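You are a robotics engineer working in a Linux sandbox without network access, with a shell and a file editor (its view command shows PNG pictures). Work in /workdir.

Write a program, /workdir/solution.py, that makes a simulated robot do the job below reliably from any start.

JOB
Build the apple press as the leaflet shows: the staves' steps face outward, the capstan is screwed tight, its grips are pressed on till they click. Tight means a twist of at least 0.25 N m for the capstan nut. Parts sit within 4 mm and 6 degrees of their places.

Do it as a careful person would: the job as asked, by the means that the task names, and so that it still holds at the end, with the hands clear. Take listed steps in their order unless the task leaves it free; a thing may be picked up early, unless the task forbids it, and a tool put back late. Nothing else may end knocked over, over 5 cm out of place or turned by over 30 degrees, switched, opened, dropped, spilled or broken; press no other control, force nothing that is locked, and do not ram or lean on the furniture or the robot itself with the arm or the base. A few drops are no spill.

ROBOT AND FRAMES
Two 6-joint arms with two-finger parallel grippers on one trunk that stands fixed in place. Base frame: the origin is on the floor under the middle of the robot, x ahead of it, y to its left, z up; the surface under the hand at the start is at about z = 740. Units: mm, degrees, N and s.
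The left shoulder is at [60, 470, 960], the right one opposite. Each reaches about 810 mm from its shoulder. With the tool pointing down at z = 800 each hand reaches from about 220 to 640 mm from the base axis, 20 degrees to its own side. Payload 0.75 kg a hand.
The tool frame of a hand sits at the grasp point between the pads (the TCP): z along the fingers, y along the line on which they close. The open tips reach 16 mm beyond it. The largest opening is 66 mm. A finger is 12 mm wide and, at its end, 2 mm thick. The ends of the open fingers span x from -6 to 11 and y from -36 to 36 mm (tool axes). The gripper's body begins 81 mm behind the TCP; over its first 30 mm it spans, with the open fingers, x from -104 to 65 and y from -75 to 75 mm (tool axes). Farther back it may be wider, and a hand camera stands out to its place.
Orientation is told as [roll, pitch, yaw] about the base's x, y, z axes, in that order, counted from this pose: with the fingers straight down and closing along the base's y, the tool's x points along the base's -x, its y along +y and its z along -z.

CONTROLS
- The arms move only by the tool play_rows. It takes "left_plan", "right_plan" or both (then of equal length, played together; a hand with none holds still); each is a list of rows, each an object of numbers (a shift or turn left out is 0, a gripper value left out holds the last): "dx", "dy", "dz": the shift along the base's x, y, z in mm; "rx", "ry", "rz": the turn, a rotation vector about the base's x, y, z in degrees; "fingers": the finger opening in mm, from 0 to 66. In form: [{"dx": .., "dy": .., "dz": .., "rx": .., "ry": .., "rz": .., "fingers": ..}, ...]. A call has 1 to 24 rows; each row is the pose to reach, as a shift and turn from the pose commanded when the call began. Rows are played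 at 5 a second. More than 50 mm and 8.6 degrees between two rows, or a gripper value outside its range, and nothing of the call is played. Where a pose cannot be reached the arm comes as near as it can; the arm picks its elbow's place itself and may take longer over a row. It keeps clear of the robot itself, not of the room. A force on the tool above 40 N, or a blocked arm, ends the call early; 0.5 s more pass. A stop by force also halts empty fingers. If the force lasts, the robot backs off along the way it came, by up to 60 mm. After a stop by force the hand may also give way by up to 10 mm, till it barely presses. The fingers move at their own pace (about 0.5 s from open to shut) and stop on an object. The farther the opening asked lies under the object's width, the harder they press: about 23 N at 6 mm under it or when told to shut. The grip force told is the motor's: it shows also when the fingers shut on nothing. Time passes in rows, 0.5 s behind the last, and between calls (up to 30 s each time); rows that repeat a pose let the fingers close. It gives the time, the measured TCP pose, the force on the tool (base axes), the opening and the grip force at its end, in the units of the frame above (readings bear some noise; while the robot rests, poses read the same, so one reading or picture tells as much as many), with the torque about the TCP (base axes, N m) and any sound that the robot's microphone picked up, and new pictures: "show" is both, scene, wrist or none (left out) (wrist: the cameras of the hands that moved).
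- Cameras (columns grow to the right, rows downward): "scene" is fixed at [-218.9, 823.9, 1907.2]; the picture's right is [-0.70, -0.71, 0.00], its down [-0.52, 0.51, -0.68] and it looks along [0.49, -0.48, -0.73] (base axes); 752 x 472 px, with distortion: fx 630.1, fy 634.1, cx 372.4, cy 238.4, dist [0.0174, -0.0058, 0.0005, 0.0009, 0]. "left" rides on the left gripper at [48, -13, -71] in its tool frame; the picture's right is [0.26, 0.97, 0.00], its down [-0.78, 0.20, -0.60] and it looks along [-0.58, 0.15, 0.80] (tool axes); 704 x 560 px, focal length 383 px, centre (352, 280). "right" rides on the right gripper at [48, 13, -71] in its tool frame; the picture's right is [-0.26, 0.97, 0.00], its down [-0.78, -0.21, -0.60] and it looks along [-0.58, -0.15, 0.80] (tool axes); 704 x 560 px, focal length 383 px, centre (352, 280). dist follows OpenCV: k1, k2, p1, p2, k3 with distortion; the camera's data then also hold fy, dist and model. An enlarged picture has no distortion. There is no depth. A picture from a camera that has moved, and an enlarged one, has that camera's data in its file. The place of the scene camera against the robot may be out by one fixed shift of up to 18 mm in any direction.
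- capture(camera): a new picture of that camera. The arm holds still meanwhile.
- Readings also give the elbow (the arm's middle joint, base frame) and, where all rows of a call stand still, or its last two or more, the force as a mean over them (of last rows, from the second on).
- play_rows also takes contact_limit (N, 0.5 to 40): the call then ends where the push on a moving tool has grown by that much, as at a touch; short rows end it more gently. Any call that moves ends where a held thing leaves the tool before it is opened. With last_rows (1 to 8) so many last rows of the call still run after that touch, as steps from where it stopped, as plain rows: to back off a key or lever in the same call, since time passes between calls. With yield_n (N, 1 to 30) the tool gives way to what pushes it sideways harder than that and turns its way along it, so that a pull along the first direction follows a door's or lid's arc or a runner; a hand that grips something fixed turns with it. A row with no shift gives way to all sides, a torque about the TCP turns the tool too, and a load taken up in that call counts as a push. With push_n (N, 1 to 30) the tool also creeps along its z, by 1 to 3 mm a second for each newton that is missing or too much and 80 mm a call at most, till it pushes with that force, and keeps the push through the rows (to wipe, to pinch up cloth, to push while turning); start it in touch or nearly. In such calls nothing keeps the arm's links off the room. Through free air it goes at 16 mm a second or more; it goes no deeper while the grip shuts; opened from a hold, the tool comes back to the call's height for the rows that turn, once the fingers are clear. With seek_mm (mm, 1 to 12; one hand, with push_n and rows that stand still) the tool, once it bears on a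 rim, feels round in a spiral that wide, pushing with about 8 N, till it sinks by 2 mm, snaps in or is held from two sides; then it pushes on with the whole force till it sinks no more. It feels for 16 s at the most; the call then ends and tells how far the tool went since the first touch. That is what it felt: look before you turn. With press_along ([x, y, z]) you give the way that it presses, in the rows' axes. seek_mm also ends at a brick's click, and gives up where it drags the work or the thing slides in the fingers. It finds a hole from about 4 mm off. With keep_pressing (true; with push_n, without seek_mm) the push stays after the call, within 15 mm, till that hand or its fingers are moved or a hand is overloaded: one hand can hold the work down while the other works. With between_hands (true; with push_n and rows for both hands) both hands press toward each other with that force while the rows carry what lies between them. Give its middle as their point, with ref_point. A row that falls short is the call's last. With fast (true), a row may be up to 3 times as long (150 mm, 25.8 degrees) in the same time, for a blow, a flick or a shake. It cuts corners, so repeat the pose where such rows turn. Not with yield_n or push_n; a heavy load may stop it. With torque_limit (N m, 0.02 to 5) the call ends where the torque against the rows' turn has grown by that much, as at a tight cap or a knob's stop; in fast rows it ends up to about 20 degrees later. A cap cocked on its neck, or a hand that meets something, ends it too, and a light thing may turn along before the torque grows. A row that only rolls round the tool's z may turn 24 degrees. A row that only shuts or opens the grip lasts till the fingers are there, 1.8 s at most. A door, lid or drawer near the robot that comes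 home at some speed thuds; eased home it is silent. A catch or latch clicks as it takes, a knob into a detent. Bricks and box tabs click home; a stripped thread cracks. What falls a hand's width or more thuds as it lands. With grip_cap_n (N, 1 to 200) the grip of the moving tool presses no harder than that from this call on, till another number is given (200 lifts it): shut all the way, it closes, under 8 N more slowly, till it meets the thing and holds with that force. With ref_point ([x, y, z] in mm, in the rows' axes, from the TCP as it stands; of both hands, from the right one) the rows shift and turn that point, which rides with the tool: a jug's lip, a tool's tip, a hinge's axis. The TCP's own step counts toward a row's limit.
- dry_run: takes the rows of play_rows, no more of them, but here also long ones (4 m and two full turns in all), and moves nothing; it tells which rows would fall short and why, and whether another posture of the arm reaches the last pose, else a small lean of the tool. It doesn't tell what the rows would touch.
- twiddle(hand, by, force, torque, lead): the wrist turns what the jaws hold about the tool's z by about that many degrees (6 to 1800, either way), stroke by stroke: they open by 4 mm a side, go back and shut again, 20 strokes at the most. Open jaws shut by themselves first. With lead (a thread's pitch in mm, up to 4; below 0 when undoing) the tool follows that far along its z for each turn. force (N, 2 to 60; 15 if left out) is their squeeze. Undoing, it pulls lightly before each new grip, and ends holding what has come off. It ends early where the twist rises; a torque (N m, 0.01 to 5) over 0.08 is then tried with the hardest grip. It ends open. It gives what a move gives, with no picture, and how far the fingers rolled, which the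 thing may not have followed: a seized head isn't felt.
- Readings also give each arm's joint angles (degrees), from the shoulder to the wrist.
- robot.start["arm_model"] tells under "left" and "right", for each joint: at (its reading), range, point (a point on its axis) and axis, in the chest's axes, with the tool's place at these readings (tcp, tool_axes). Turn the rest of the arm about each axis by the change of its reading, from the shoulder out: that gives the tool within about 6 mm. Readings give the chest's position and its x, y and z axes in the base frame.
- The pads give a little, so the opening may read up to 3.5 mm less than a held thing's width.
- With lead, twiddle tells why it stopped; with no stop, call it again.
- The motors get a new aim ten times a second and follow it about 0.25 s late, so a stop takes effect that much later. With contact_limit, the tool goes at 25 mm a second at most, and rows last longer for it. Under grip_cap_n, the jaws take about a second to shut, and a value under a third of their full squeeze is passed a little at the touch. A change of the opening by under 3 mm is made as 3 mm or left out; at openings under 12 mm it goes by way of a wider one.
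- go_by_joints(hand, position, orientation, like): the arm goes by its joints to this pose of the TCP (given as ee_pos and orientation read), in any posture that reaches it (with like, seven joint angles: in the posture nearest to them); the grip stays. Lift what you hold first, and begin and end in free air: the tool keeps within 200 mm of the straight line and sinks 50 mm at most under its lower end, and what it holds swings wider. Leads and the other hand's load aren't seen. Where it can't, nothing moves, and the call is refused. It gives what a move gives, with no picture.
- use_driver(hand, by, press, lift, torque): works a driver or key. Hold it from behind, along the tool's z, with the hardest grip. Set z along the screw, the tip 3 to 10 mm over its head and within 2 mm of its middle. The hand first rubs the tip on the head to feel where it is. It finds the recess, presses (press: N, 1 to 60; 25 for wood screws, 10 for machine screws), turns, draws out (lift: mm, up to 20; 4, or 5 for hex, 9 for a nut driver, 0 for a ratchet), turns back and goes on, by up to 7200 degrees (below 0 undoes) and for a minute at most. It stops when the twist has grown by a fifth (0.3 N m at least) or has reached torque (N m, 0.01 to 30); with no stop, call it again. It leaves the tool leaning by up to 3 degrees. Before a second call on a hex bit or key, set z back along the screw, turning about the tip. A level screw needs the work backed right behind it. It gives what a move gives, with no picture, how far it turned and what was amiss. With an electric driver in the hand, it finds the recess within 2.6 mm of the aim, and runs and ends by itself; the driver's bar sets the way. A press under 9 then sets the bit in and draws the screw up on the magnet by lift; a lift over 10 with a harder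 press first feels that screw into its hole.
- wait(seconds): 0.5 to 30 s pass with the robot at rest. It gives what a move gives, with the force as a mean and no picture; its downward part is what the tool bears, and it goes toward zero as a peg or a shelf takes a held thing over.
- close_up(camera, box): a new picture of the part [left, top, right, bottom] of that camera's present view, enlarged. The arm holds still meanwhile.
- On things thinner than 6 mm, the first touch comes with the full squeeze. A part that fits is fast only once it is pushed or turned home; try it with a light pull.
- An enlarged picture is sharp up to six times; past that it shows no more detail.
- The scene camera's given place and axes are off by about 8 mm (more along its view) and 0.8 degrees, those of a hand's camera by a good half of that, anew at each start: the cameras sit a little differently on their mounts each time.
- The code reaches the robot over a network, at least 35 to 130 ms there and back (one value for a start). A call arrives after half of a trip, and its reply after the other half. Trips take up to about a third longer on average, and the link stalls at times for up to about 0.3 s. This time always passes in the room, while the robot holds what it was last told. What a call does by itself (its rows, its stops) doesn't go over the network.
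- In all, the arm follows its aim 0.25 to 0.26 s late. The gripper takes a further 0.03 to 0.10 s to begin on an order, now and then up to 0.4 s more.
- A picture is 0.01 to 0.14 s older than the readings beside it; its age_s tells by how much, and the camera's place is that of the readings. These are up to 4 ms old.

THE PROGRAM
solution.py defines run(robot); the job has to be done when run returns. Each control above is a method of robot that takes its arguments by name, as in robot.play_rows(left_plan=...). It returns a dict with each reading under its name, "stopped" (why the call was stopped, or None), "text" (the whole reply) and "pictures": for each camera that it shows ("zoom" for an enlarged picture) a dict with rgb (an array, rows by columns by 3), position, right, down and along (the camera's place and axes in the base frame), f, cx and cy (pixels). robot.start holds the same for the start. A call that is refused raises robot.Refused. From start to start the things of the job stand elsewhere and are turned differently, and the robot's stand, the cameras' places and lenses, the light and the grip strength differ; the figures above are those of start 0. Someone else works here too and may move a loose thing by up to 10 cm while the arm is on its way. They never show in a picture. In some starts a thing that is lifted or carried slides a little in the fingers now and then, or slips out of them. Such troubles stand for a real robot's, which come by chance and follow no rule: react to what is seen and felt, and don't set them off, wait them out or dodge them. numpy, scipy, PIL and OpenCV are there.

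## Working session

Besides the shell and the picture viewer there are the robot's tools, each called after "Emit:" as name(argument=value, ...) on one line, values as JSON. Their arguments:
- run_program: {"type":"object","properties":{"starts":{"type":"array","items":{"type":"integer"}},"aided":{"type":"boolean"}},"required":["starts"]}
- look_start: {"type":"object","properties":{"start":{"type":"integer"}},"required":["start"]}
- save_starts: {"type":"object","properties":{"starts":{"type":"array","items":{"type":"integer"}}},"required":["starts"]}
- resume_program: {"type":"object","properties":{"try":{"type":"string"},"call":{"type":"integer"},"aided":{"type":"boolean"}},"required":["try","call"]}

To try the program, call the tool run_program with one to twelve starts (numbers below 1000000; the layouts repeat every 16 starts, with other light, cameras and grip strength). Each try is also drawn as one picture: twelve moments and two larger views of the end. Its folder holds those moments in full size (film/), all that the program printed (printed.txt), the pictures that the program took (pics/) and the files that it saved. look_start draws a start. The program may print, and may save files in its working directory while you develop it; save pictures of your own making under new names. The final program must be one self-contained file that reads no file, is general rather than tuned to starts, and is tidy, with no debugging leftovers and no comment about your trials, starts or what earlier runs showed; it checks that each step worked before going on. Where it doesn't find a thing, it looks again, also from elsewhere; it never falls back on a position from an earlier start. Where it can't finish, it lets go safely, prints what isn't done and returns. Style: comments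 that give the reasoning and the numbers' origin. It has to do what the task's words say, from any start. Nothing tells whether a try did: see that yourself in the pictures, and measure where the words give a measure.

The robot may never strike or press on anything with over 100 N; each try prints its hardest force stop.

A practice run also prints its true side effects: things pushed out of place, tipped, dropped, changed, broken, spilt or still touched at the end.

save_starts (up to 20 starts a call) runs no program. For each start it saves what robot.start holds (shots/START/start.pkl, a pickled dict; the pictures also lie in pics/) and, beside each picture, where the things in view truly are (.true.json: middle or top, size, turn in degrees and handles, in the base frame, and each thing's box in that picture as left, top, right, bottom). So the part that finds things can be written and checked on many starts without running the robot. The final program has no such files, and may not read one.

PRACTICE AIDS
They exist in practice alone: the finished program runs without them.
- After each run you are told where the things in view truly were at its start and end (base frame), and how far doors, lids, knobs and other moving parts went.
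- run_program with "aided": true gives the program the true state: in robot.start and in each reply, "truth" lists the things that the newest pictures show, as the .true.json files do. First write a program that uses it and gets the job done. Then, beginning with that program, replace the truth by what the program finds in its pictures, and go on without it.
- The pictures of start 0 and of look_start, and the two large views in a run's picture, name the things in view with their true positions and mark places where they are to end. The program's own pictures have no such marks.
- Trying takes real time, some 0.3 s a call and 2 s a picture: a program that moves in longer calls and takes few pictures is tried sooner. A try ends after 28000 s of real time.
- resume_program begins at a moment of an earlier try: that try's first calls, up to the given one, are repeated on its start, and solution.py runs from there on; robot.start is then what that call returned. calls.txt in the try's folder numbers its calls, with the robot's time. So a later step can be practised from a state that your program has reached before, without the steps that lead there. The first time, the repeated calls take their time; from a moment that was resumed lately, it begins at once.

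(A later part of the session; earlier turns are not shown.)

```bash
cd /workdir && cat src/10_math.py src/20_mesh.py src/30_models.py src/35_kinds.py
```

```text
"""Builds the apple press with two soft arms.

The arms' readings are some degrees off, so each arm first calibrates itself on the
bolted-down press base. Parts are then found by colour and measured by fitting edge
models to pictures: on the table, again in the fingers, and once more in their place.
The base lies beyond the reach of an upright hand, so every grasp is planned, leaning
as far as reach demands and checked against a height map of the table.

Lengths are mm. Angles are radians unless written with DEG. Poses are 4x4 matrices.
"""
import copy
from collections import Counter
from functools import cached_property

import cv2
import numpy as np
from scipy.optimize import least_squares
from scipy.sparse.csgraph import dijkstra
from scipy.spatial.transform import Rotation

DEG = np.pi / 180
HANDS = ("left", "right")
UP = np.array([0.0, 0.0, 1.0])
RANDOM = np.random.default_rng(0)


class Trouble(Exception):
    """A step didn't work; the message says what was seen or felt."""


# ---------------------------------------------------------------- poses

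def pose(rotation=np.eye(3), position=(0, 0, 0)):
    """Poses from rotations and positions; like most helpers here it takes stacks too."""
    rotation, position = np.asarray(rotation), np.asarray(position)
    result = np.zeros(np.broadcast_shapes(rotation.shape[:-2], position.shape[:-1]) + (4, 4))
    result[..., :3, :3], result[..., :3, 3], result[..., 3, 3] = rotation, position, 1
    return result


def turn(axis, angle):
    """The pose that turns about the x (0), y (1) or z (2) axis."""
    i, j = (axis + 1) % 3, (axis + 2) % 3
    result = np.zeros(np.shape(angle) + (4, 4))
    result[..., axis, axis] = result[..., 3, 3] = 1
    result[..., i, i] = result[..., j, j] = np.cos(angle)
    result[..., j, i] = np.sin(angle)
    result[..., i, j] = -np.sin(angle)
    return result


def shift(x=0.0, y=0.0, z=0.0):
    return pose(position=np.stack(np.broadcast_arrays(x, y, z), -1))


def inverse(frame):
    back = np.swapaxes(frame[..., :3, :3], -1, -2)
    return pose(back, -(back @ frame[..., :3, 3:])[..., 0])


def place(frame, points):
    """Points (n, 3) given in a frame, as seen from outside it."""
    return points @ np.swapaxes(frame[..., :3, :3], -1, -2) + frame[..., None, :3, 3]


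def nudge(step):
    """The pose for a shift and a rotation vector."""
    step = np.asarray(step, float)
    return pose(Rotation.from_rotvec(step[..., 3:]).as_matrix(), step[..., :3])


def step_of(frame):
    """The shift and rotation vector of a pose: the reverse of nudge."""
    return np.concatenate([frame[..., :3, 3], Rotation.from_matrix(frame[..., :3, :3]).as_rotvec()], -1)


def norm(vectors):
    return np.linalg.norm(vectors, axis=-1)


def unit(vectors):
    return vectors / (norm(vectors)[..., None] + 1e-12)


def dot(a, b):
    return (a * b).sum(-1)


def angle_between(a, b):
    return np.arccos(np.clip(dot(unit(a), unit(b)), -1, 1))


def wrap(angle, period=2 * np.pi):
    return (angle + period / 2) % period - period / 2


def yaw_of(frame):
    return np.arctan2(frame[..., 1, 0], frame[..., 0, 0])


def spread(*sizes):
    """A covariance from standard deviations: three shifts in mm, three turns in degrees."""
    return np.diag((np.array(sizes, float) * [1, 1, 1, DEG, DEG, DEG]) ** 2)


def respread(covariance, frame):
    """A pose's covariance in its own axes, from one given in the axes that it stands in."""
    axes = np.kron(np.eye(2), frame[:3, :3].T)
    return axes @ covariance @ axes.T


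# ---------------------------------------------------------------- shapes

class Shape:
    """A surface of flat four-sided faces, with sample points along its edges.

    Each sample has its place, the edge's direction and the outward normals of the faces
    to the edge's left and right.
    """

    def __init__(self, faces, edges):
        self.faces, self.edges = faces, edges
        self.normals = face_normals(faces)
        corners = faces.reshape(-1, 3)
        self.middle = (corners.min(0) + corners.max(0)) / 2
        self.radius = norm(corners - self.middle).max()

    def __add__(self, other):
        return Shape(np.concatenate([self.faces, other.faces]), np.concatenate([self.edges, other.edges]))

    def moved(self, frame):
        edges = self.edges @ frame[:3, :3].T
        edges[:, 0] += frame[:3, 3]
        return Shape(place(frame, self.faces), edges)

    def mirrored(self):
        """The mirror image in y."""
        return Shape(self.faces[:, ::-1] * [1, -1, 1], self.edges[:, [0, 1, 3, 2]] * [1, -1, 1])

    def around(self, count):
        """Copies at even steps round the z axis."""
        return sum((self.moved(turn(2, k * 2 * np.pi / count)) for k in range(1, count)), self)

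    def without_edges(self, test=lambda points: np.ones(len(points), bool)):
        return Shape(self.faces, self.edges[~test(self.edges[:, 0])])

    def surface(self, spacing):
        """Points all over the surface and their normals, about so far apart."""
        points, normals = [], []
        for (a, b, c, d), normal in zip(self.faces, self.normals):
            u = np.linspace(0, 1, int(max(norm(b - a), norm(c - d)) / spacing) + 2)[:, None, None]
            v = np.linspace(0, 1, int(max(norm(d - a), norm(c - b)) / spacing) + 2)[None, :, None]
            points.append(((a + (b - a) * u) * (1 - v) + (d + (c - d) * u) * v).reshape(-1, 3))
            normals.append(np.tile(normal, (len(points[-1]), 1)))
        points, normals = np.concatenate(points), np.concatenate(normals)
        keep = np.unique(np.round(points / (0.7 * spacing)), axis=0, return_index=True)[1]
        return points[keep], normals[keep]

    def hides(self, eye, points, depth=0.6):
        """Which points lie behind a face, by more than depth, as seen from the eye."""
        hidden = np.zeros(len(points), bool)
        rays, to_middle = points - eye, self.middle - eye
        along = np.clip(rays @ to_middle / dot(rays, rays), 0, 1)
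        near = norm(rays * along[:, None] - to_middle) < self.radius
        if near.any():
            height = dot(self.normals, eye - self.faces[:, 0])
            corners = (self.faces[height > 0] - eye).astype(np.float32)
            rays = rays[near].astype(np.float32)
            through = rays @ self.normals[height > 0].T + height[height > 0] < -depth
            for k in range(4):
                through &= rays @ np.cross(corners[:, k], corners[:, k - 1]).T >= 0
            hidden[near] = through.any(1)
        return hidden


def face_normals(faces):
    return unit(np.cross(faces[..., 2, :] - faces[..., 0, :], faces[..., 3, :] - faces[..., 1, :]))


def loft(rings, spacing=4.0):
    """The skin over rings of corners. Rings run anticlockwise and follow each other upward."""
    rings = np.array(rings, float)
    ahead = np.roll(rings, -1, 1)
    faces = np.stack([rings[:-1], ahead[:-1], ahead[1:], rings[1:]], 2)
    normals = face_normals(faces)
    lines = [(rings[:-1], rings[1:], np.roll(normals, 1, 1), normals),
             (rings[1:-1], ahead[1:-1], normals[1:], normals[:-1])]
    if np.allclose(rings[0], rings[-1]):
        lines.append((rings[:1], ahead[:1], normals[:1], normals[-1:]))
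    edges = []
    for line in lines:
        for start, end, left, right in zip(*(np.reshape(item, (-1, 3)) for item in line)):
            length = norm(end - start)
            if length > 0.5 and left @ right < 0.9999 and norm(left) * norm(right) > 0.5:
                count = int(length / spacing + (0.3 if length < 1.6 and abs(end - start)[2] > 0.1 else 1))
                edges += [(start + (end - start) * (k + 0.5) / count, unit(end - start), left, right)
                          for k in range(count)]
    return Shape(faces[norm(normals) > 0.5], np.array(edges))


def lathe(profile, sides=32, spacing=4.0):
    """A turned shape from (radius, height) pairs. With few sides, radius is to the flats."""
    angles = (np.arange(sides) + 0.5) * 2 * np.pi / sides
    scale = 1 / np.cos(np.pi / sides)
    return loft([np.c_[r * scale * np.cos(angles), r * scale * np.sin(angles), np.full(sides, z)]
                 for r, z in profile], spacing)


def stack(levels, spacing=4.0):
    """A closed shape through level rectangles (x from, x to, y from, y to, z), lowest first."""
    rings = [np.array([(x0, y0, z), (x1, y0, z), (x1, y1, z), (x0, y1, z)], float) for x0, x1, y0, y1, z in levels]
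    return loft([np.tile(rings[0].mean(0), (4, 1))] + rings + [np.tile(rings[-1].mean(0), (4, 1))], spacing)


def box(x0, x1, y0, y1, z0, z1):
    return stack([(x0, x1, y0, y1, z0), (x0, x1, y0, y1, z1)])


def roofs(x0, x1, y0, y1, z):
    """Level rectangles, as many as the arguments hold, to stand for blocks in a height map."""
    x0, x1, y0, y1, z = np.broadcast_arrays(*np.atleast_1d(x0, x1, y0, y1, z))
    return Shape(np.array([(x0, y0, z), (x1, y0, z), (x1, y1, z), (x0, y1, z)], float).transpose(2, 0, 1), np.zeros((0, 4, 3)))


# ---------------------------------------------------------------- the things of the job
# Sizes were measured by laying these shapes over enlarged pictures. Each part's origin
# is the middle of its underside as it sits in the finished press.

BOWL_FLOOR = 52.0  # above the table
SPINDLE_TOP = 119.0  # this and the next above the bowl's floor
SLOT_TOP = 18.0
SLOT_RADIUS = 65.9
STAVE_STEP, STAVE_TOP = 89.0, 105.0
BAR_TOP, PIN_TOP, PIN_RADIUS = 17.8, 34.0, 62.0  # on the capstan nut


def disc(radius, height, bevel=0.8, bore=7.6):
    """Profile of a ring with bevelled outer edges."""
    return [(bore, 0), (radius - bevel, 0), (radius, bevel), (radius, height - bevel),
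            (radius - bevel, height), (bore, height), (bore, 0)]


def base_shape():
    """The press base, from the floor of its bowl: a rim, two eight-sided walls with the slots between, the spindle."""
    def in_corner(points):
        bearing = wrap(np.arctan2(points[:, 1], points[:, 0]), 45 * DEG)
        return (abs(np.sin(bearing)) * norm(points[:, :2]) > 17) & (abs(norm(points[:, :2]) - 69) < 9)

    bowl = lathe([(0, -10), (98.6, -10), (98.6, 15), (97.6, 16), (91.6, 16), (91.6, 0), (0, 0)], 64, 12)
    outer = lathe([(77, 0), (77, SLOT_TOP), (73.6, SLOT_TOP), (71.8, 16), (71.8, 0)], 8, 7)
    inner = lathe([(60, 0), (60, 16), (58.4, SLOT_TOP), (55.8, SLOT_TOP), (55.8, 0)], 8, 7)
    spindle = lathe([(6.9, 0), (6.9, SPINDLE_TOP - 5), (5, SPINDLE_TOP), (0, SPINDLE_TOP)], 32, 7)
    foot = box(60, 122, -12, 12, -BOWL_FLOOR, -40) + box(60, 97, -9, 9, -40, -10)
    spout = box(-136, -95, -7, 7, -37, -2)
    return ((bowl + outer + inner).without_edges(lambda points: in_corner(points) | (points[:, 2] < 14))
            + spindle + (foot.around(3) + spout).without_edges())


def rack_shape():
    """A plate with four grooves along y, and two tabs that bolt it down."""
    groove = box(6.6, 13.5, -73, 73, 6, 19).around(2)
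    plate = box(-85, 85, -75, 75, 0, 6) + box(-13, 13, -101, 101, 0, 5).without_edges()
    return sum((groove.moved(shift(x)) for x in (-69, -23, 23, 69)), plate)


def stave_shape():
    """A stave; its step faces along x."""
    return stack([(-5.5, outside, -20, 20, height) for outside, height in
                  ((5.5, 0), (5.5, STAVE_STEP), (1.5, STAVE_STEP), (1.5, 101), (-1.5, STAVE_TOP))], 3.0)


def nut_shape():
    """The capstan nut; its bar lies along x."""
    pin = lathe([(3.9, BAR_TOP), (3.9, PIN_TOP - 0.8), (3.1, PIN_TOP), (0, PIN_TOP)], 24, 2.0).moved(shift(PIN_RADIUS))
    bar = box(10, 73, -8.3, 8.3, 10, BAR_TOP).without_edges(lambda points: points[:, 0] < 16)
    return lathe(disc(14.7, 22, 0.5, 7.4)) + (bar + pin).around(2)


def grip_shape():
    """A grip with its hole down and its tapered, closed end up."""
    return (lathe([(4.2, 0), (11.6, 0), (12.8, 30), (12.5, 33), (7, 40), (0, 40)], 32, 2.0)
            + lathe([(0, 20), (4.2, 20), (4.2, 0), (4.6, 0)], 24))


def finger_shape():
    """The finger on the tool's +y side with the jaws shut, in tool axes."""
    return stack([(-19, 19, 8, 24, -81), (-20, 20, 7, 24, -66), (-25, 27, 5.5, 25, -59), (-24.5, 29.5, 4.5, 25, -50),
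                  (-20, 19.5, 4, 21.5, -36), (-5, 7.5, 0, 2.3, 16)])


def palm_shape(hand):
    """The rest of a hand: the jaws' rail, the motor and wrist, the camera, and the box on its back."""
    lens = box(-9, 9, -9, 9, -19, -1).moved(camera_mount(hand))
    back = box(-23, 23, -22, 22, -13, 13).moved(shift(-81, 0, -118) @ turn(1, 25 * DEG))
    return (box(-20, 20, -75, 75, -102, -79) + box(-28, 28, -28, 28, -215, -102) + lens + back
            + box(-60, -28, -20, 20, -140, -118) + box(20, 52, -18, 18, -100, -84))


def camera_mount(hand):
    """The camera's stated place: 50 mm off the tool's axis, 14.8 degrees round it, tipped in by 36.6."""
    return (turn(2, (-14.8 if hand == "left" else 14.8) * DEG) @ shift(50, 0, -71)
            @ turn(1, -36.6 * DEG) @ turn(2, 90 * DEG))


BASE, RACK = base_shape(), rack_shape()
RACK_PLACES = np.array([shift(x, y, 6) for x in (-69, -23, 23, 69) for y in (-40, 40)])
FINGERS = (finger_shape(), finger_shape().mirrored())


# ---------------------------------------------------------------- kinds of parts

TOOL_DOWN = np.diag([-1.0, 1, -1, 1])
ROUND = 24  # a round part counts as having this many like sides
MAP_STEP = 3.0
PAD = np.array([1.25, 0, 12])  # between the pads, 4 mm from their ends, in tool axes


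class Kind:
    """A kind of part: how it looks, how it may lie and where it may be pinched.

    A pinch is (x, y, z) of the point between the pads, the bearing in degrees of the line
    on which they close, counted from y, and the part's width there.
    """

    def __init__(self, name, shape, paint, sides, mass=0.0, pinches=(), lean=70, rests=(np.eye(4),)):
        self.name, self.shape, self.paint, self.sides, self.mass = name, shape, paint, sides, mass
        self.pinches, self.lean, self.rests = pinches, lean, rests
        self.likes = turn(2, np.arange(sides) * 2 * np.pi / sides)
        self.points, self.normals = shape.surface(5.0)

    @cached_property
    def grasps(self):
        """Tool poses in the part's frame, each pinch leaning by steps about its line; and the widths.

        A leaning finger bites with its lower corner, so that it reaches about 5 mm under the pinch at any lean.
        """
        leans = np.arange(-self.lean, self.lean + 1, 10) * DEG
        corner = shift(3 * np.clip(leans / (20 * DEG), -1, 1))
        frames = [shift(x, y, z) @ turn(2, bearing * DEG) @ TOOL_DOWN @ turn(1, leans) @ corner @ shift(*-PAD)
                  for x, y, z, bearing, _ in self.pinches]
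        return np.concatenate(frames), np.repeat([pinch[4] for pinch in self.pinches], len(leans))

    @cached_property
    def footprints(self):
        """Per way of lying, the height of its upper side and its pattern from above at each yaw."""
        result = []
        for rest in self.rests:
            upper = place(rest, self.points[self.normals @ rest[2, :3] > 0.5])
            period = 2 * np.pi / self.sides if rest[2, 2] > 0.9 else 2 * np.pi
            yaws = np.arange(0, period, 8 / self.shape.radius if period > 0.3 else 1)
            result.append((np.median(upper[:, 2]), [(frame, self.pattern(frame)) for frame in turn(2, yaws) @ rest]))
        return result

    def pattern(self, frame):
        """A filter that gives the mean over the part, less half the mean over a band around it."""
        half = int(self.shape.radius / MAP_STEP) + 5
        fine = np.zeros((4 * (2 * half + 1),) * 2, np.uint8)
        for face in place(frame, self.shape.faces)[..., 1::-1]:
            cv2.fillConvexPoly(fine, np.round(4 * (face / MAP_STEP + half) + 1.5).astype(np.int32), 1)
        distance = cv2.distanceTransform(1 - fine, cv2.DIST_L2, 3) * MAP_STEP / 4
        inside, band = distance == 0, (distance > 4) & (distance < 11)
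        return 16 * cv2.resize(inside / inside.sum() - 0.5 * band / band.sum(), None, fx=0.25, fy=0.25,
                               interpolation=cv2.INTER_AREA)


def lying(height, middle, tip=90):
    """A part tipped over about y, with a point of its axis at a height above the origin."""
    return shift(z=height) @ turn(1, tip * DEG) @ shift(z=-middle)


STRAINER = Kind("strainer plate", lathe([(7.6, 0), (53, 0), (53, 2), (14.2, 2)] + disc(14.2, 14, 0.4)[3:]),
                "steel", ROUND, 0.05, [(0, 0, 9.5, 0, 28.4)])
BOARD = Kind("pressing board", lathe(disc(53, 16)[:5] + [(20, 16)] + disc(20, 28)[3:]),
             "pale wood", ROUND, 0.1, [(0, 0, 23.5, 0, 40)])
SPACER = Kind("spacer block", lathe(disc(26, 26)), "dark wood", ROUND, 0.04, [(0, 0, 14, 0, 52)])
COLLAR = Kind("thrust collar", lathe(disc(19, 9)), "brass", ROUND, 0.04, [(0, 0, 7.3, 0, 38)])
STAVE = Kind("stave", stave_shape(), "dark wood", 1, 0.03,
             [(-2, y, 96.5, bearing, 7) for y in (-11, 0, 11) for bearing in (90, 270)]
             + [(0, y, 80, bearing, 11) for y in (-11, 0, 11) for bearing in (90, 270)]
             + [(x, 0, z, bearing, 40) for x, z in ((-2, 96), (0, 80)) for bearing in (0, 180)])
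HOOP = Kind("basket hoop", lathe([(69.3, 0), (72.5, 0), (72.5, 16), (69.3, 16), (68.3, 15), (68.3, 1), (69.3, 0)], 8),
            "iron", 8, 0.08, [(70.4, y, 12, bearing, 4.2) for y in (-14, 0, 14) for bearing in (90, 270)])
NUT = Kind("capstan nut", nut_shape(), "red", 2, 0.08,
           [(0, 0, 14, bearing + side, 29.4) for bearing in (-25, -12, 0, 12, 25) for side in (0,)]
           + [(PIN_RADIUS, 0, 26, bearing, 7.8) for bearing in range(0, 360, 30)])
GRIP = Kind("capstan grip", grip_shape(), "black", ROUND, 0.015, [(0, 0, 22, 0, 25)], 110, [lying(12.4, 20, 88)])
FULL_RACK = Kind("stave rack", sum((STAVE.shape.moved(frame) for frame in RACK_PLACES), RACK), "any wood", 1)
KINDS = {kind.name: kind for kind in (STRAINER, BOARD, SPACER, COLLAR, STAVE, HOOP, NUT, GRIP, FULL_RACK)}
```

```bash
cd /workdir && cat src/40_vision.py src/45_search.py src/50_kin.py
```

```text
# ---------------------------------------------------------------- pictures

# Each paint's colour less the table's, which takes out the light and the camera's cast, and
# how widely it scatters: red over green, blue over green, brightness.
PAINTS = {"table": ((0, 0, -0.2), (0.06, 0.06, 0.45)),
          "steel": ((0.27, -0.25, 0.35), (0.07, 0.08, 0.4)),
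          "iron": ((0.22, -0.15, -0.2), (0.055, 0.07, 0.4)),
          "black": ((0.33, -0.27, -1.35), (0.11, 0.11, 0.42)),
          "pale wood": ((0.51, -0.62, 0.05), (0.09, 0.11, 0.4)),
          "dark wood": ((0.61, -0.6, -0.55), (0.12, 0.15, 0.5)),
          "any wood": ((0.56, -0.66, -0.5), (0.14, 0.17, 0.8)),
          "brass": ((0.52, -1.15, -0.1), (0.15, 0.24, 0.7)),
          "red": ((1.25, -0.38, -0.6), (0.24, 0.14, 0.6))}


class Picture:
    """A camera's picture, with the camera's pose and what else stood in its view."""

    DIRECTIONS = 12

    def __init__(self, data, frame, occluders=()):
        self.rgb, self.focal = data["rgb"], data["f"]
        # The given centre counts from the picture's corner, array indices from a pixel's middle.
        self.centre = np.array([data["cx"], data["cy"]]) - 0.5
        self.size = np.array(self.rgb.shape[1::-1])
        self.frame, self.occluders = frame, list(occluders)

    @cached_property
    def tone(self):
        """The root of the colour, in which grain is as strong in light as in shade."""
        return np.sqrt(cv2.GaussianBlur(self.rgb.astype(np.float32), (0, 0), 0.8) + 15) / 5

    @cached_property
    def colour(self):
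        """Red over green, blue over green and brightness, all as logarithms; shade leaves the first two alone."""
        red, green, blue = cv2.split(np.log(cv2.GaussianBlur(self.rgb.astype(np.float32), (0, 0), 1.2) + 6))
        return cv2.merge([red - green, blue - green, (red + green + blue) / 3])

    @cached_property
    def table_colour(self):
        """The table is the one blue thing in view."""
        colours = self.colour[::4, ::4].reshape(-1, 3)
        colours = colours[colours[:, 2] > 3.9]
        blueness = colours[:, 1] - colours[:, 0]
        return np.median(colours[blueness > np.quantile(blueness, 0.95) - 0.15], 0)

    def painted(self, paint, pixels):
        """How well the colour at these pixels suits a paint, from 0 to 1.

        Anything but the table's colour counts half for a part, since a glint hides any paint.
        """
        colour = sample(self.colour, pixels) - self.table_colour
        suits = {name: np.clip(2.8 - norm((colour - PAINTS[name][0]) / PAINTS[name][1]), 0, 1) for name in (paint, "table")}
        return suits[paint] if paint == "table" else np.maximum(suits[paint], 0.5 - 0.5 * suits["table"])

    def covered(self, things):
        """The same picture, with more things known to stand in it."""
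        picture = copy.copy(self)
        picture.occluders = self.occluders + list(things)
        if "clear" in vars(self):
            picture.clear = self.clear & self.outside(things)
        return picture

    @cached_property
    def clear(self):
        return self.outside(self.occluders)

    def outside(self, things):
        """A mask of the pixels that lie well clear of these things."""
        mask = np.ones(self.size[::-1], np.uint8)
        for shape, frame in things:
            local = place(inverse(self.frame) @ frame, shape.faces)
            facing = (dot(face_normals(local), local[:, 0]) < 0) & (local[..., 2].min(1) > 1)
            for face in self.pixels(local[facing]).clip(-2e4, 2e4).round().astype(np.int32):
                cv2.fillConvexPoly(mask, face, 0)
        return cv2.erode(mask, np.ones((7, 7), np.uint8), borderValue=0)

    @cached_property
    def slopes(self):
        """The steepest channel's slope per pixel, across and down."""
        across, down = (cv2.Sobel(self.tone, -1, *order, scale=1 / 8) for order in ((1, 0), (0, 1)))
        best = np.argmax(across ** 2 + down ** 2, 2)[..., None]
        return [np.take_along_axis(slope, best, 2)[..., 0] for slope in (across, down)]

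    @cached_property
    def faint(self):
        """The least slope that stands out of this picture's grain."""
        return max(0.008, 4 * float(np.quantile(np.hypot(*self.slopes)[::4, ::4], 0.3)))

    @cached_property
    def edge_distance(self):
        """Quarter pixels to the nearest edge that brightens in each direction, then either way."""
        across, down = ((slope * 2e4).clip(-3e4, 3e4).astype(np.int16) for slope in self.slopes)
        edge = cv2.Canny(across, down, 2e4 * self.faint, 3.5e4 * self.faint, L2gradient=True) > 0
        heading = np.arctan2(down[edge], across[edge])
        maps = []
        for k in range(self.DIRECTIONS):
            empty = np.ones(edge.shape, np.uint8)
            empty[edge] = abs(wrap(heading - k * 2 * np.pi / self.DIRECTIONS)) > 24 * DEG
            maps.append((cv2.distanceTransform(empty, cv2.DIST_L2, 3).clip(0, 63) * 4).astype(np.uint8))
        return np.concatenate([maps, np.minimum(maps, np.roll(maps, self.DIRECTIONS // 2, 0))])

    def pixels(self, local):
        return self.centre + self.focal * local[..., :2] / np.maximum(local[..., 2:], 1)

    def project(self, points):
        return self.pixels(place(inverse(self.frame), points))

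    def holds(self, pixels, margin=2):
        return ((pixels >= margin) & (pixels <= self.size - 1 - margin)).all(-1)

    def sees(self, points):
        seen = self.holds(self.project(points))
        for shape, frame in self.occluders:
            back = inverse(frame)
            seen[seen] = ~shape.hides(place(back, self.frame[None, :3, 3])[0], place(back, points[seen]))
        return seen

    def ground(self, pixels, height):
        """Where the rays through these pixels meet a level plane."""
        rays = np.c_[(pixels - self.centre) / self.focal, np.ones(len(pixels))] @ self.frame[:3, :3].T
        return self.frame[:3, 3] + rays * (height - self.frame[2, 3]) / np.minimum(rays[:, 2:], -1e-3)


def sample(image, pixels):
    """An image's values at a two-dimensional array of pixels."""
    pixels = pixels.astype(np.float32)
    return cv2.remap(image, pixels[..., 0], pixels[..., 1], cv2.INTER_LINEAR, borderMode=cv2.BORDER_REPLICATE)


# ---------------------------------------------------------------- fitting a shape to pictures

class Outline:
    """The edge samples of a shape that a picture should show when the shape is at a pose."""

    def __init__(self, picture, shape, frame, lit_from_above=False):
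        self.picture = picture
        eye = place(inverse(frame), picture.frame[None, :3, 3])[0]
        points, tangents, left, right = shape.edges.transpose(1, 0, 2)
        toward = unit(eye - points)
        left_seen, right_seen = dot(left, toward) > 0, dot(right, toward) > 0
        convex = dot(np.cross(left, right), tangents) > 0
        contour = (left_seen != right_seen) & convex
        crease = left_seen & right_seen & convex & (dot(left, right) < 0.85)
        # Between faces of one paint the one that looks up more is the brighter, and an
        # upward face is brighter than the hollow behind it.
        lift = np.where(left_seen, left[:, 2], 0.3) - np.where(right_seen, right[:, 2], 0.3)
        sign = np.sign(lift) * (abs(lift) > 0.25) * lit_from_above
        if lit_from_above:
            crease &= abs(lift) > 0.6
        keep = (contour | crease) & (abs(dot(tangents, toward)) < 0.97)
        keep[keep] = picture.sees(place(frame, points[keep]))
        keep[keep] = ~shape.hides(eye, points[keep], 0.2)
        self.points, self.tangents, self.sign = points[keep], tangents[keep], sign[keep]
        self.contour = contour[keep]

    def project(self, frames, chosen=slice(None)):
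        """Camera coordinates, pixels and the pixel direction to each edge's left."""
        to_camera = inverse(self.picture.frame) @ frames
        local = place(to_camera, self.points[chosen])
        heading = self.tangents[chosen] @ np.swapaxes(to_camera[..., :3, :3], -1, -2)
        along = unit(heading[..., :2] * local[..., 2:] - local[..., :2] * heading[..., 2:])
        return local, self.picture.pixels(local), along[..., ::-1] * [1, -1]

    def rough_scores(self, frames, slack):
        """For many poses, the number of samples with a like edge within slack mm."""
        picture, stride = self.picture, len(self.points) // 140 + 1
        chosen = slice(RANDOM.integers(stride), None, stride)
        local, pixels, normals = self.project(frames, chosen)
        sign, count = self.sign[chosen], picture.DIRECTIONS
        heading = np.arctan2(normals[..., 1], normals[..., 0]) + np.pi * (sign < 0)
        layer = np.round(heading * count / (2 * np.pi)).astype(int) % count + count * (sign == 0)
        column, row = np.moveaxis(np.round(pixels.clip(0, picture.size - 1)).astype(int), -1, 0)
        reach = np.clip(slack * picture.focal / local[..., 2], 1.5, 60)
        near = np.maximum(1 - picture.edge_distance[layer, row, column] / 4 / reach, 0)
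        return stride * np.where(picture.holds(pixels, 0), near, 0.3).sum(-1)

    def match(self, frame, slack):
        """Per sample: the gap in mm to the best edge within slack mm, its weight, and how a pose step closes it."""
        picture = self.picture
        local, pixels, normals = self.project(frame)
        scale = picture.focal / local[:, 2]
        reach = np.clip(slack * scale, 1.8, 30)
        offsets = np.arange(-np.ceil(reach.max()) - 1.5, np.ceil(reach.max()) + 1.6, 0.5)
        line = pixels[:, None] + normals[:, None] * offsets[:, None]
        beside = normals[:, None, ::-1] * [1.3, -1.3]
        profile = sum(sample(picture.tone, line + k * beside) for k in (-1, 0, 1)) / 3
        change = profile[:, 2:] - profile[:, :-2]
        slope = np.where(self.sign[:, None] == 0, abs(change).max(2), (change * self.sign[:, None, None]).max(2))
        before, slope, after, offsets = slope[:, :-2], slope[:, 1:-1], slope[:, 2:], offsets[2:-2]
        strength = np.maximum(slope - picture.faint, 0)
        strength = strength / (strength + 2 * picture.faint) * ((slope >= before) & (slope > after))
        best = np.argmax(strength * np.maximum(1 - (offsets / (1.2 * reach[:, None])) ** 2, 0), 1)
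        a, b, c, weight = (item[np.arange(len(best)), best] for item in (before, slope, after, strength))
        gap = offsets[best] + np.clip(0.25 * (a - c) / np.minimum(a - 2 * b + c, -1e-9), -0.5, 0.5)
        pull = np.c_[normals, -dot(normals, local[:, :2]) / local[:, 2]] @ picture.frame[:3, :3].T @ frame[:3, :3]
        weight = weight * (abs(gap) < 1.2 * reach) * picture.holds(pixels)
        return gap / scale, weight, np.c_[pull, np.cross(self.points, pull)], 1 / scale


class Fit:
    """A fitted pose, its covariance, and how many of the samples in view found their edge."""

    def __init__(self, frame, covariance, found, count):
        self.frame, self.covariance, self.found, self.count = frame, covariance, found, count
        self.share = found / max(count, 1)


def refine(shape, pictures, frame, guess, doubt, slacks=(1.5, 1.0, 0.6, 0.6), lit_from_above=False):
    """Gauss-Newton on the gaps between a shape's edges and the pictures', held to a guess by its doubt."""
    prior = np.linalg.inv(doubt)
    outlines = [Outline(picture, shape, frame, lit_from_above) for picture in pictures]
    outlines = [outline for outline in outlines if len(outline.points)]
    if not outlines:
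        return Fit(guess, doubt, 0, 0)
    for slack in slacks:
        gap, weight, pull, pixel = (np.concatenate(item) for item in zip(*(o.match(frame, slack) for o in outlines)))
        # An edge is placed to half a pixel, a model's edge to some 0.15 mm.
        noise = np.hypot(0.5 * pixel, 0.15)
        away, step = step_of(inverse(guess) @ frame), np.zeros(6)
        for _ in range(4):
            trust = weight / (1 + ((gap - pull @ step) / np.maximum(noise, slack / 3)) ** 2) ** 2
            # Neighbouring samples share their errors, so each counts as a quarter.
            weighted = pull.T * (trust / noise ** 2 / 4)
            information = weighted @ pull + prior
            step = np.linalg.solve(information, weighted @ gap - prior @ away)
        frame = frame @ nudge(step)
    found = (np.minimum(2 * weight, 1) * np.exp(-0.5 * ((gap - pull @ step) / (1.5 * noise)) ** 2)).sum()
    return Fit(frame, np.linalg.inv(information), found, len(gap))


def fit_shape(shape, pictures, guess, doubt, lit_from_above=False, tries=1200):
    """The pose that suits the pictures best, among those that the guess and its doubt allow.

    Poses drawn from the doubt are scored, and the best few bred with ever less spread and
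    slack; those that still differ are refined.
    """
    root = np.linalg.cholesky(doubt)
    sway = np.sqrt(np.trace(doubt[:3, :3]) + np.trace(doubt[3:, 3:]) * shape.radius ** 2 / 3)
    best, width = np.zeros((1, 6)), 1.2
    while sway * width > 0.8:
        draws = np.r_[best, best[RANDOM.integers(len(best), size=tries)] + width * RANDOM.normal(size=(tries, 6))]
        outlines = [Outline(picture, shape, guess @ nudge(root @ best[0]), lit_from_above) for picture in pictures]
        frames = guess @ nudge(draws @ root.T)
        scores = sum(outline.rough_scores(frames, max(1.0, sway * width / 2.5)) for outline in outlines)
        scores = scores * (1 - 0.002 * dot(draws, draws))
        best, width = distinct(draws[np.argsort(-scores)], width / 2, 24), width * 0.55
    fits = [refine(shape, pictures, guess @ nudge(root @ draw), guess, doubt, lit_from_above=lit_from_above)
            for draw in np.r_[distinct(best, 1.0 / sway, 4), np.zeros((1, 6))]]
    return max(fits, key=lambda fit: fit.found * np.sqrt(fit.share))


def distinct(ranked, apart, count):
    """The first few of ranked points that lie apart from each other."""
    chosen = []
    while len(ranked) and len(chosen) < count:
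        chosen.append(ranked[0])
        ranked = ranked[norm(ranked - ranked[0]) > apart]
    return np.array(chosen)


# ---------------------------------------------------------------- finding things by their paint

def level_grid(low, high, height, step=MAP_STEP):
    x, y = np.meshgrid(np.arange(low[0], high[0], step), np.arange(low[1], high[1], step), indexing="ij")
    return np.stack([x, y, np.full(x.shape, height)], -1)


def paint_map(pictures, paint, grid):
    """Per picture and point of a grid, whether it has the paint there, and how good its view is."""
    painted, view = np.zeros((2, len(pictures)) + grid.shape[:2], np.float32)
    for k, picture in enumerate(pictures):
        pixels, rays = picture.project(grid), picture.frame[:3, 3] - grid
        view[k] = sample(picture.clear, pixels) * unit(rays)[..., 2] ** 2 * (400 / norm(rays)) ** 2
        painted[k] = picture.painted(paint, pixels)
    return painted, view


def paint_share(kind, picture, frame):
    """The share of a part's visible surface that has its paint, and the share of its near side that is visible."""
    points = place(frame, kind.points)
    eye = picture.frame[:3, 3]
    facing = dot(kind.normals @ frame[:3, :3].T, unit(eye - points))
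    points, facing = points[facing > 0.2], facing[facing > 0.2]
    seen = picture.sees(points)
    if not seen.any():
        return 0.0, 0.0
    painted = picture.painted(kind.paint, picture.project(points[seen])[None])[0]
    return np.average(painted, weights=facing[seen]), facing[seen].sum() / facing.sum()


def candidates(kind, pictures, low, high, table, count):
    """The poses on the table, likeliest first, at which the pictures show a patch of a kind's paint and outline."""
    found = []
    for level, patterns in kind.footprints:
        grid = level_grid(low, high, table + level)
        painted, view = paint_map(pictures, kind.paint, grid)
        evidence = ((2 * painted - 1) * view).sum(0) / (view.sum(0) + 0.05)
        scores = np.array([cv2.filter2D(evidence, -1, pattern, borderType=cv2.BORDER_CONSTANT) for _, pattern in patterns])
        best = scores.max(0)
        for _ in range(count):
            cell = np.unravel_index(best.argmax(), best.shape)
            found.append((best[cell], shift(*grid[cell][:2], table) @ patterns[scores[:, cell[0], cell[1]].argmax()][0]))
            best[norm(grid - grid[cell]) < max(0.5 * kind.shape.radius, 20)] = 0
    return [frame for score, frame in sorted(found, key=lambda item: -item[0]) if score > 0.4]


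def resting_doubt(kind, frame, sideways, yaw):
    """The doubt of a part that rests on something level; an upright round one has no yaw to find."""
    spins = kind.sides == ROUND and abs(frame[2, 2]) > 0.9
    return respread(spread(sideways, sideways, 1.5, 0.4, 0.4, 0.1 if spins else yaw), frame)


def reversed_pose(kind, frame):
    """The same place with the part turned end for end about the vertical."""
    middle = place(frame, kind.shape.middle[None])[0]
    return shift(*middle) @ turn(2, np.pi) @ shift(*-middle) @ frame


def measure(kind, pictures, frame, sideways, yaw):
    """A resting part's pose from the picture that shows it best, or None if it isn't there.

    It is tried both ways round where that matters. True parts find over half of their
    edges, chance matches under a third.
    """
    middle = place(frame, kind.shape.middle[None])[0]
    views = [(paint_share(kind, picture, frame)[1], picture) for picture in pictures]
    views = sorted((view for view in views if view[0] > 0.4), key=lambda view: norm(view[1].frame[:3, 3] - middle) / view[0] ** 2)
    guesses = [frame] if kind.sides > 1 and abs(frame[2, 2]) > 0.9 else [frame, reversed_pose(kind, frame)]
    for _, picture in views[:3]:
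        fit = max((fit_shape(kind.shape, [picture], guess, resting_doubt(kind, guess, sideways, yaw)) for guess in guesses),
                  key=lambda fit: fit.share)
        if fit.share > 0.47 and paint_share(kind, picture, fit.frame)[0] > 0.45:
            return fit.frame
    return None


# ---------------------------------------------------------------- arm geometry

class Geometry:
    """One arm: waist, shoulder, elbow, then a ball wrist of roll, pitch and spin."""

    ELBOW_SET = np.arctan2(60, 300)  # the upper arm runs 300 mm up and 60 mm forward

    def __init__(self, start, hand):
        model = start["arm_model"][hand]
        points = np.array(model["point"])
        self.shoulder = np.round(start["chest position"]) + points[1]
        self.upper, self.fore = np.hypot(300, 60), round(norm(points[5] - points[3]))
        self.hand = norm(points[5] - model["tcp"])
        self.mount = camera_mount(hand)

    def links(self, joints):
        """Frames at the shoulder, elbow and wrist (before and after its pitch), and the tool's."""
        waist, lift, bend, roll, pitch, spin = np.moveaxis(np.asarray(joints), -1, 0)
        shoulder = shift(*self.shoulder) @ turn(2, waist) @ turn(1, lift + self.ELBOW_SET)
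        elbow = shoulder @ shift(z=self.upper) @ turn(1, bend - self.ELBOW_SET)
        wrist = elbow @ shift(z=self.fore) @ turn(2, roll)
        palm = wrist @ turn(1, pitch)
        return shoulder, elbow, wrist, palm, palm @ turn(2, spin) @ shift(z=self.hand)

    def tool(self, joints):
        return self.links(joints)[-1]

    def joints(self, tool):
        """Elbow up and wrist bent forward. Out of reach, the elbow comes out straight."""
        x, y, z = np.moveaxis(tool[..., :3, 3] - tool[..., :3, 2] * self.hand - self.shoulder, -1, 0)
        cosine = (x * x + y * y + z * z - self.upper ** 2 - self.fore ** 2) / (2 * self.upper * self.fore)
        bend, waist = np.arccos(np.clip(cosine, -1, 1)), np.arctan2(y, x)
        lift = np.arctan2(np.hypot(x, y), z) - np.arctan2(self.fore * np.sin(bend), self.upper + self.fore * np.cos(bend))
        rest = inverse(turn(2, waist) @ turn(1, lift + bend)) @ tool
        return np.stack([waist, lift - self.ELBOW_SET, bend + self.ELBOW_SET, np.arctan2(rest[..., 1, 2], rest[..., 0, 2]),
                         np.arccos(np.clip(rest[..., 2, 2], -1, 1)), np.arctan2(rest[..., 2, 1], -rest[..., 2, 0])], -1)

    def jacobian(self, joints):
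        shoulder, elbow, wrist, palm, tool = self.links(joints)
        axes = np.array([UP, shoulder[:3, 1], elbow[:3, 1], wrist[:3, 2], palm[:3, 1], tool[:3, 2]])
        points = np.array([link[:3, 3] for link in (shoulder, shoulder, elbow, wrist, wrist, wrist)])
        return np.r_[np.cross(axes, tool[:3, 3] - points).T, axes.T]


def read_tool(reply, hand):
    rotation = Rotation.from_euler("xyz", reply[hand + "_orientation"], degrees=True).as_matrix()
    return pose(rotation, reply[hand + "_ee_pos"]) @ TOOL_DOWN


def read_camera(data):
    rotation = Rotation.from_matrix(np.c_[data["right"], data["down"], data["along"]])
    return pose(rotation.as_matrix(), data["position"])


class Calibration:
    """Where the arms, their cameras and the press base truly are.

    Each joint reads wrong by a constant of a few degrees, and each camera sits a few
    millimetres off its stated place. Views of the base from many postures give both.
    """

    def __init__(self, geometry, base_guess):
        self.geometry, self.views = geometry, []
        # Per hand six joint offsets and the camera's shift and turn; then the base's place and yaw.
        self.guess = np.r_[np.zeros(24), base_guess, 0]
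        self.doubt = np.r_[np.tile(np.r_[np.array([1.5, 0.8, 0.8, 2.5, 2.2, 2.5]) * DEG, [3.0] * 3, [0.3 * DEG] * 3], 2), 25, 25, 3, 8 * DEG]
        self.values, self.covariance = self.guess.copy(), np.diag(self.doubt ** 2)

    def expect(self, spot):
        self.guess[24:26] = self.values[24:26] = spot[:2]

    def count(self, hand):
        return sum(view[0] == hand for view in self.views)

    def forget(self, hand):
        self.views = [view for view in self.views if view[0] != hand]
        self.solve()

    def offsets(self, hand, values=None):
        return (self.values if values is None else values)[12 * HANDS.index(hand):][:6]

    def mount(self, hand, values=None):
        return self.geometry[hand].mount @ nudge((self.values if values is None else values)[12 * HANDS.index(hand):][6:12])

    def base(self, values=None):
        values = self.values if values is None else values
        return shift(*values[24:27]) @ turn(2, values[27])

    def read_joints(self, hand, data):
        """The joint readings at which a picture was taken."""
        return self.geometry[hand].joints(read_camera(data) @ inverse(self.geometry[hand].mount))

    def camera(self, hand, readings, values=None):
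        return self.geometry[hand].tool(readings + self.offsets(hand, values)) @ self.mount(hand, values)

    def base_doubt(self, hand, readings):
        """How far the base may seem to lie from its place in a picture, as a covariance."""
        def seen(values):
            return inverse(self.camera(hand, readings, values)) @ self.base(values)

        back = inverse(seen(self.values))
        slopes = np.stack([step_of(back @ seen(self.values + 1e-4 * row)) / 1e-4 for row in np.eye(28)], -1)
        return slopes @ self.covariance @ np.swapaxes(slopes, -1, -2) + spread(0.4, 0.4, 0.4, 0.1, 0.1, 0.1)

    def add(self, hand, readings, base_in_camera, covariance):
        """Take in a view and throw out the one that then fits worst, if it fits badly; says whether all were kept."""
        whiten = np.linalg.inv(np.linalg.cholesky(covariance + spread(0.15, 0.15, 0.15, 0.04, 0.04, 0.04)))
        self.views.append((hand, readings, base_in_camera, whiten))
        self.solve()
        misfits = norm(self.misfits(self.values))
        if misfits.max() < 7:
            return True
        del self.views[misfits.argmax()]
        self.solve()
        return False

    def misfits(self, values):
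        """Per view, how far the base seems off its place, in standard deviations."""
        result = np.zeros((len(self.views), 6))
        for hand in HANDS:
            own = [k for k, view in enumerate(self.views) if view[0] == hand]
            if own:
                readings, seen, whiten = (np.array([self.views[k][item] for k in own]) for item in (1, 2, 3))
                steps = step_of(inverse(self.camera(hand, readings, values) @ seen) @ self.base(values))
                result[own] = (whiten @ steps[..., None])[..., 0]
        return result

    def solve(self):
        solution = least_squares(lambda values: np.r_[self.misfits(values).ravel(), (values - self.guess) / self.doubt],
                                 self.values, x_scale=self.doubt, method="lm")
        self.values, self.covariance = solution.x, np.linalg.inv(solution.jac.T @ solution.jac)
```

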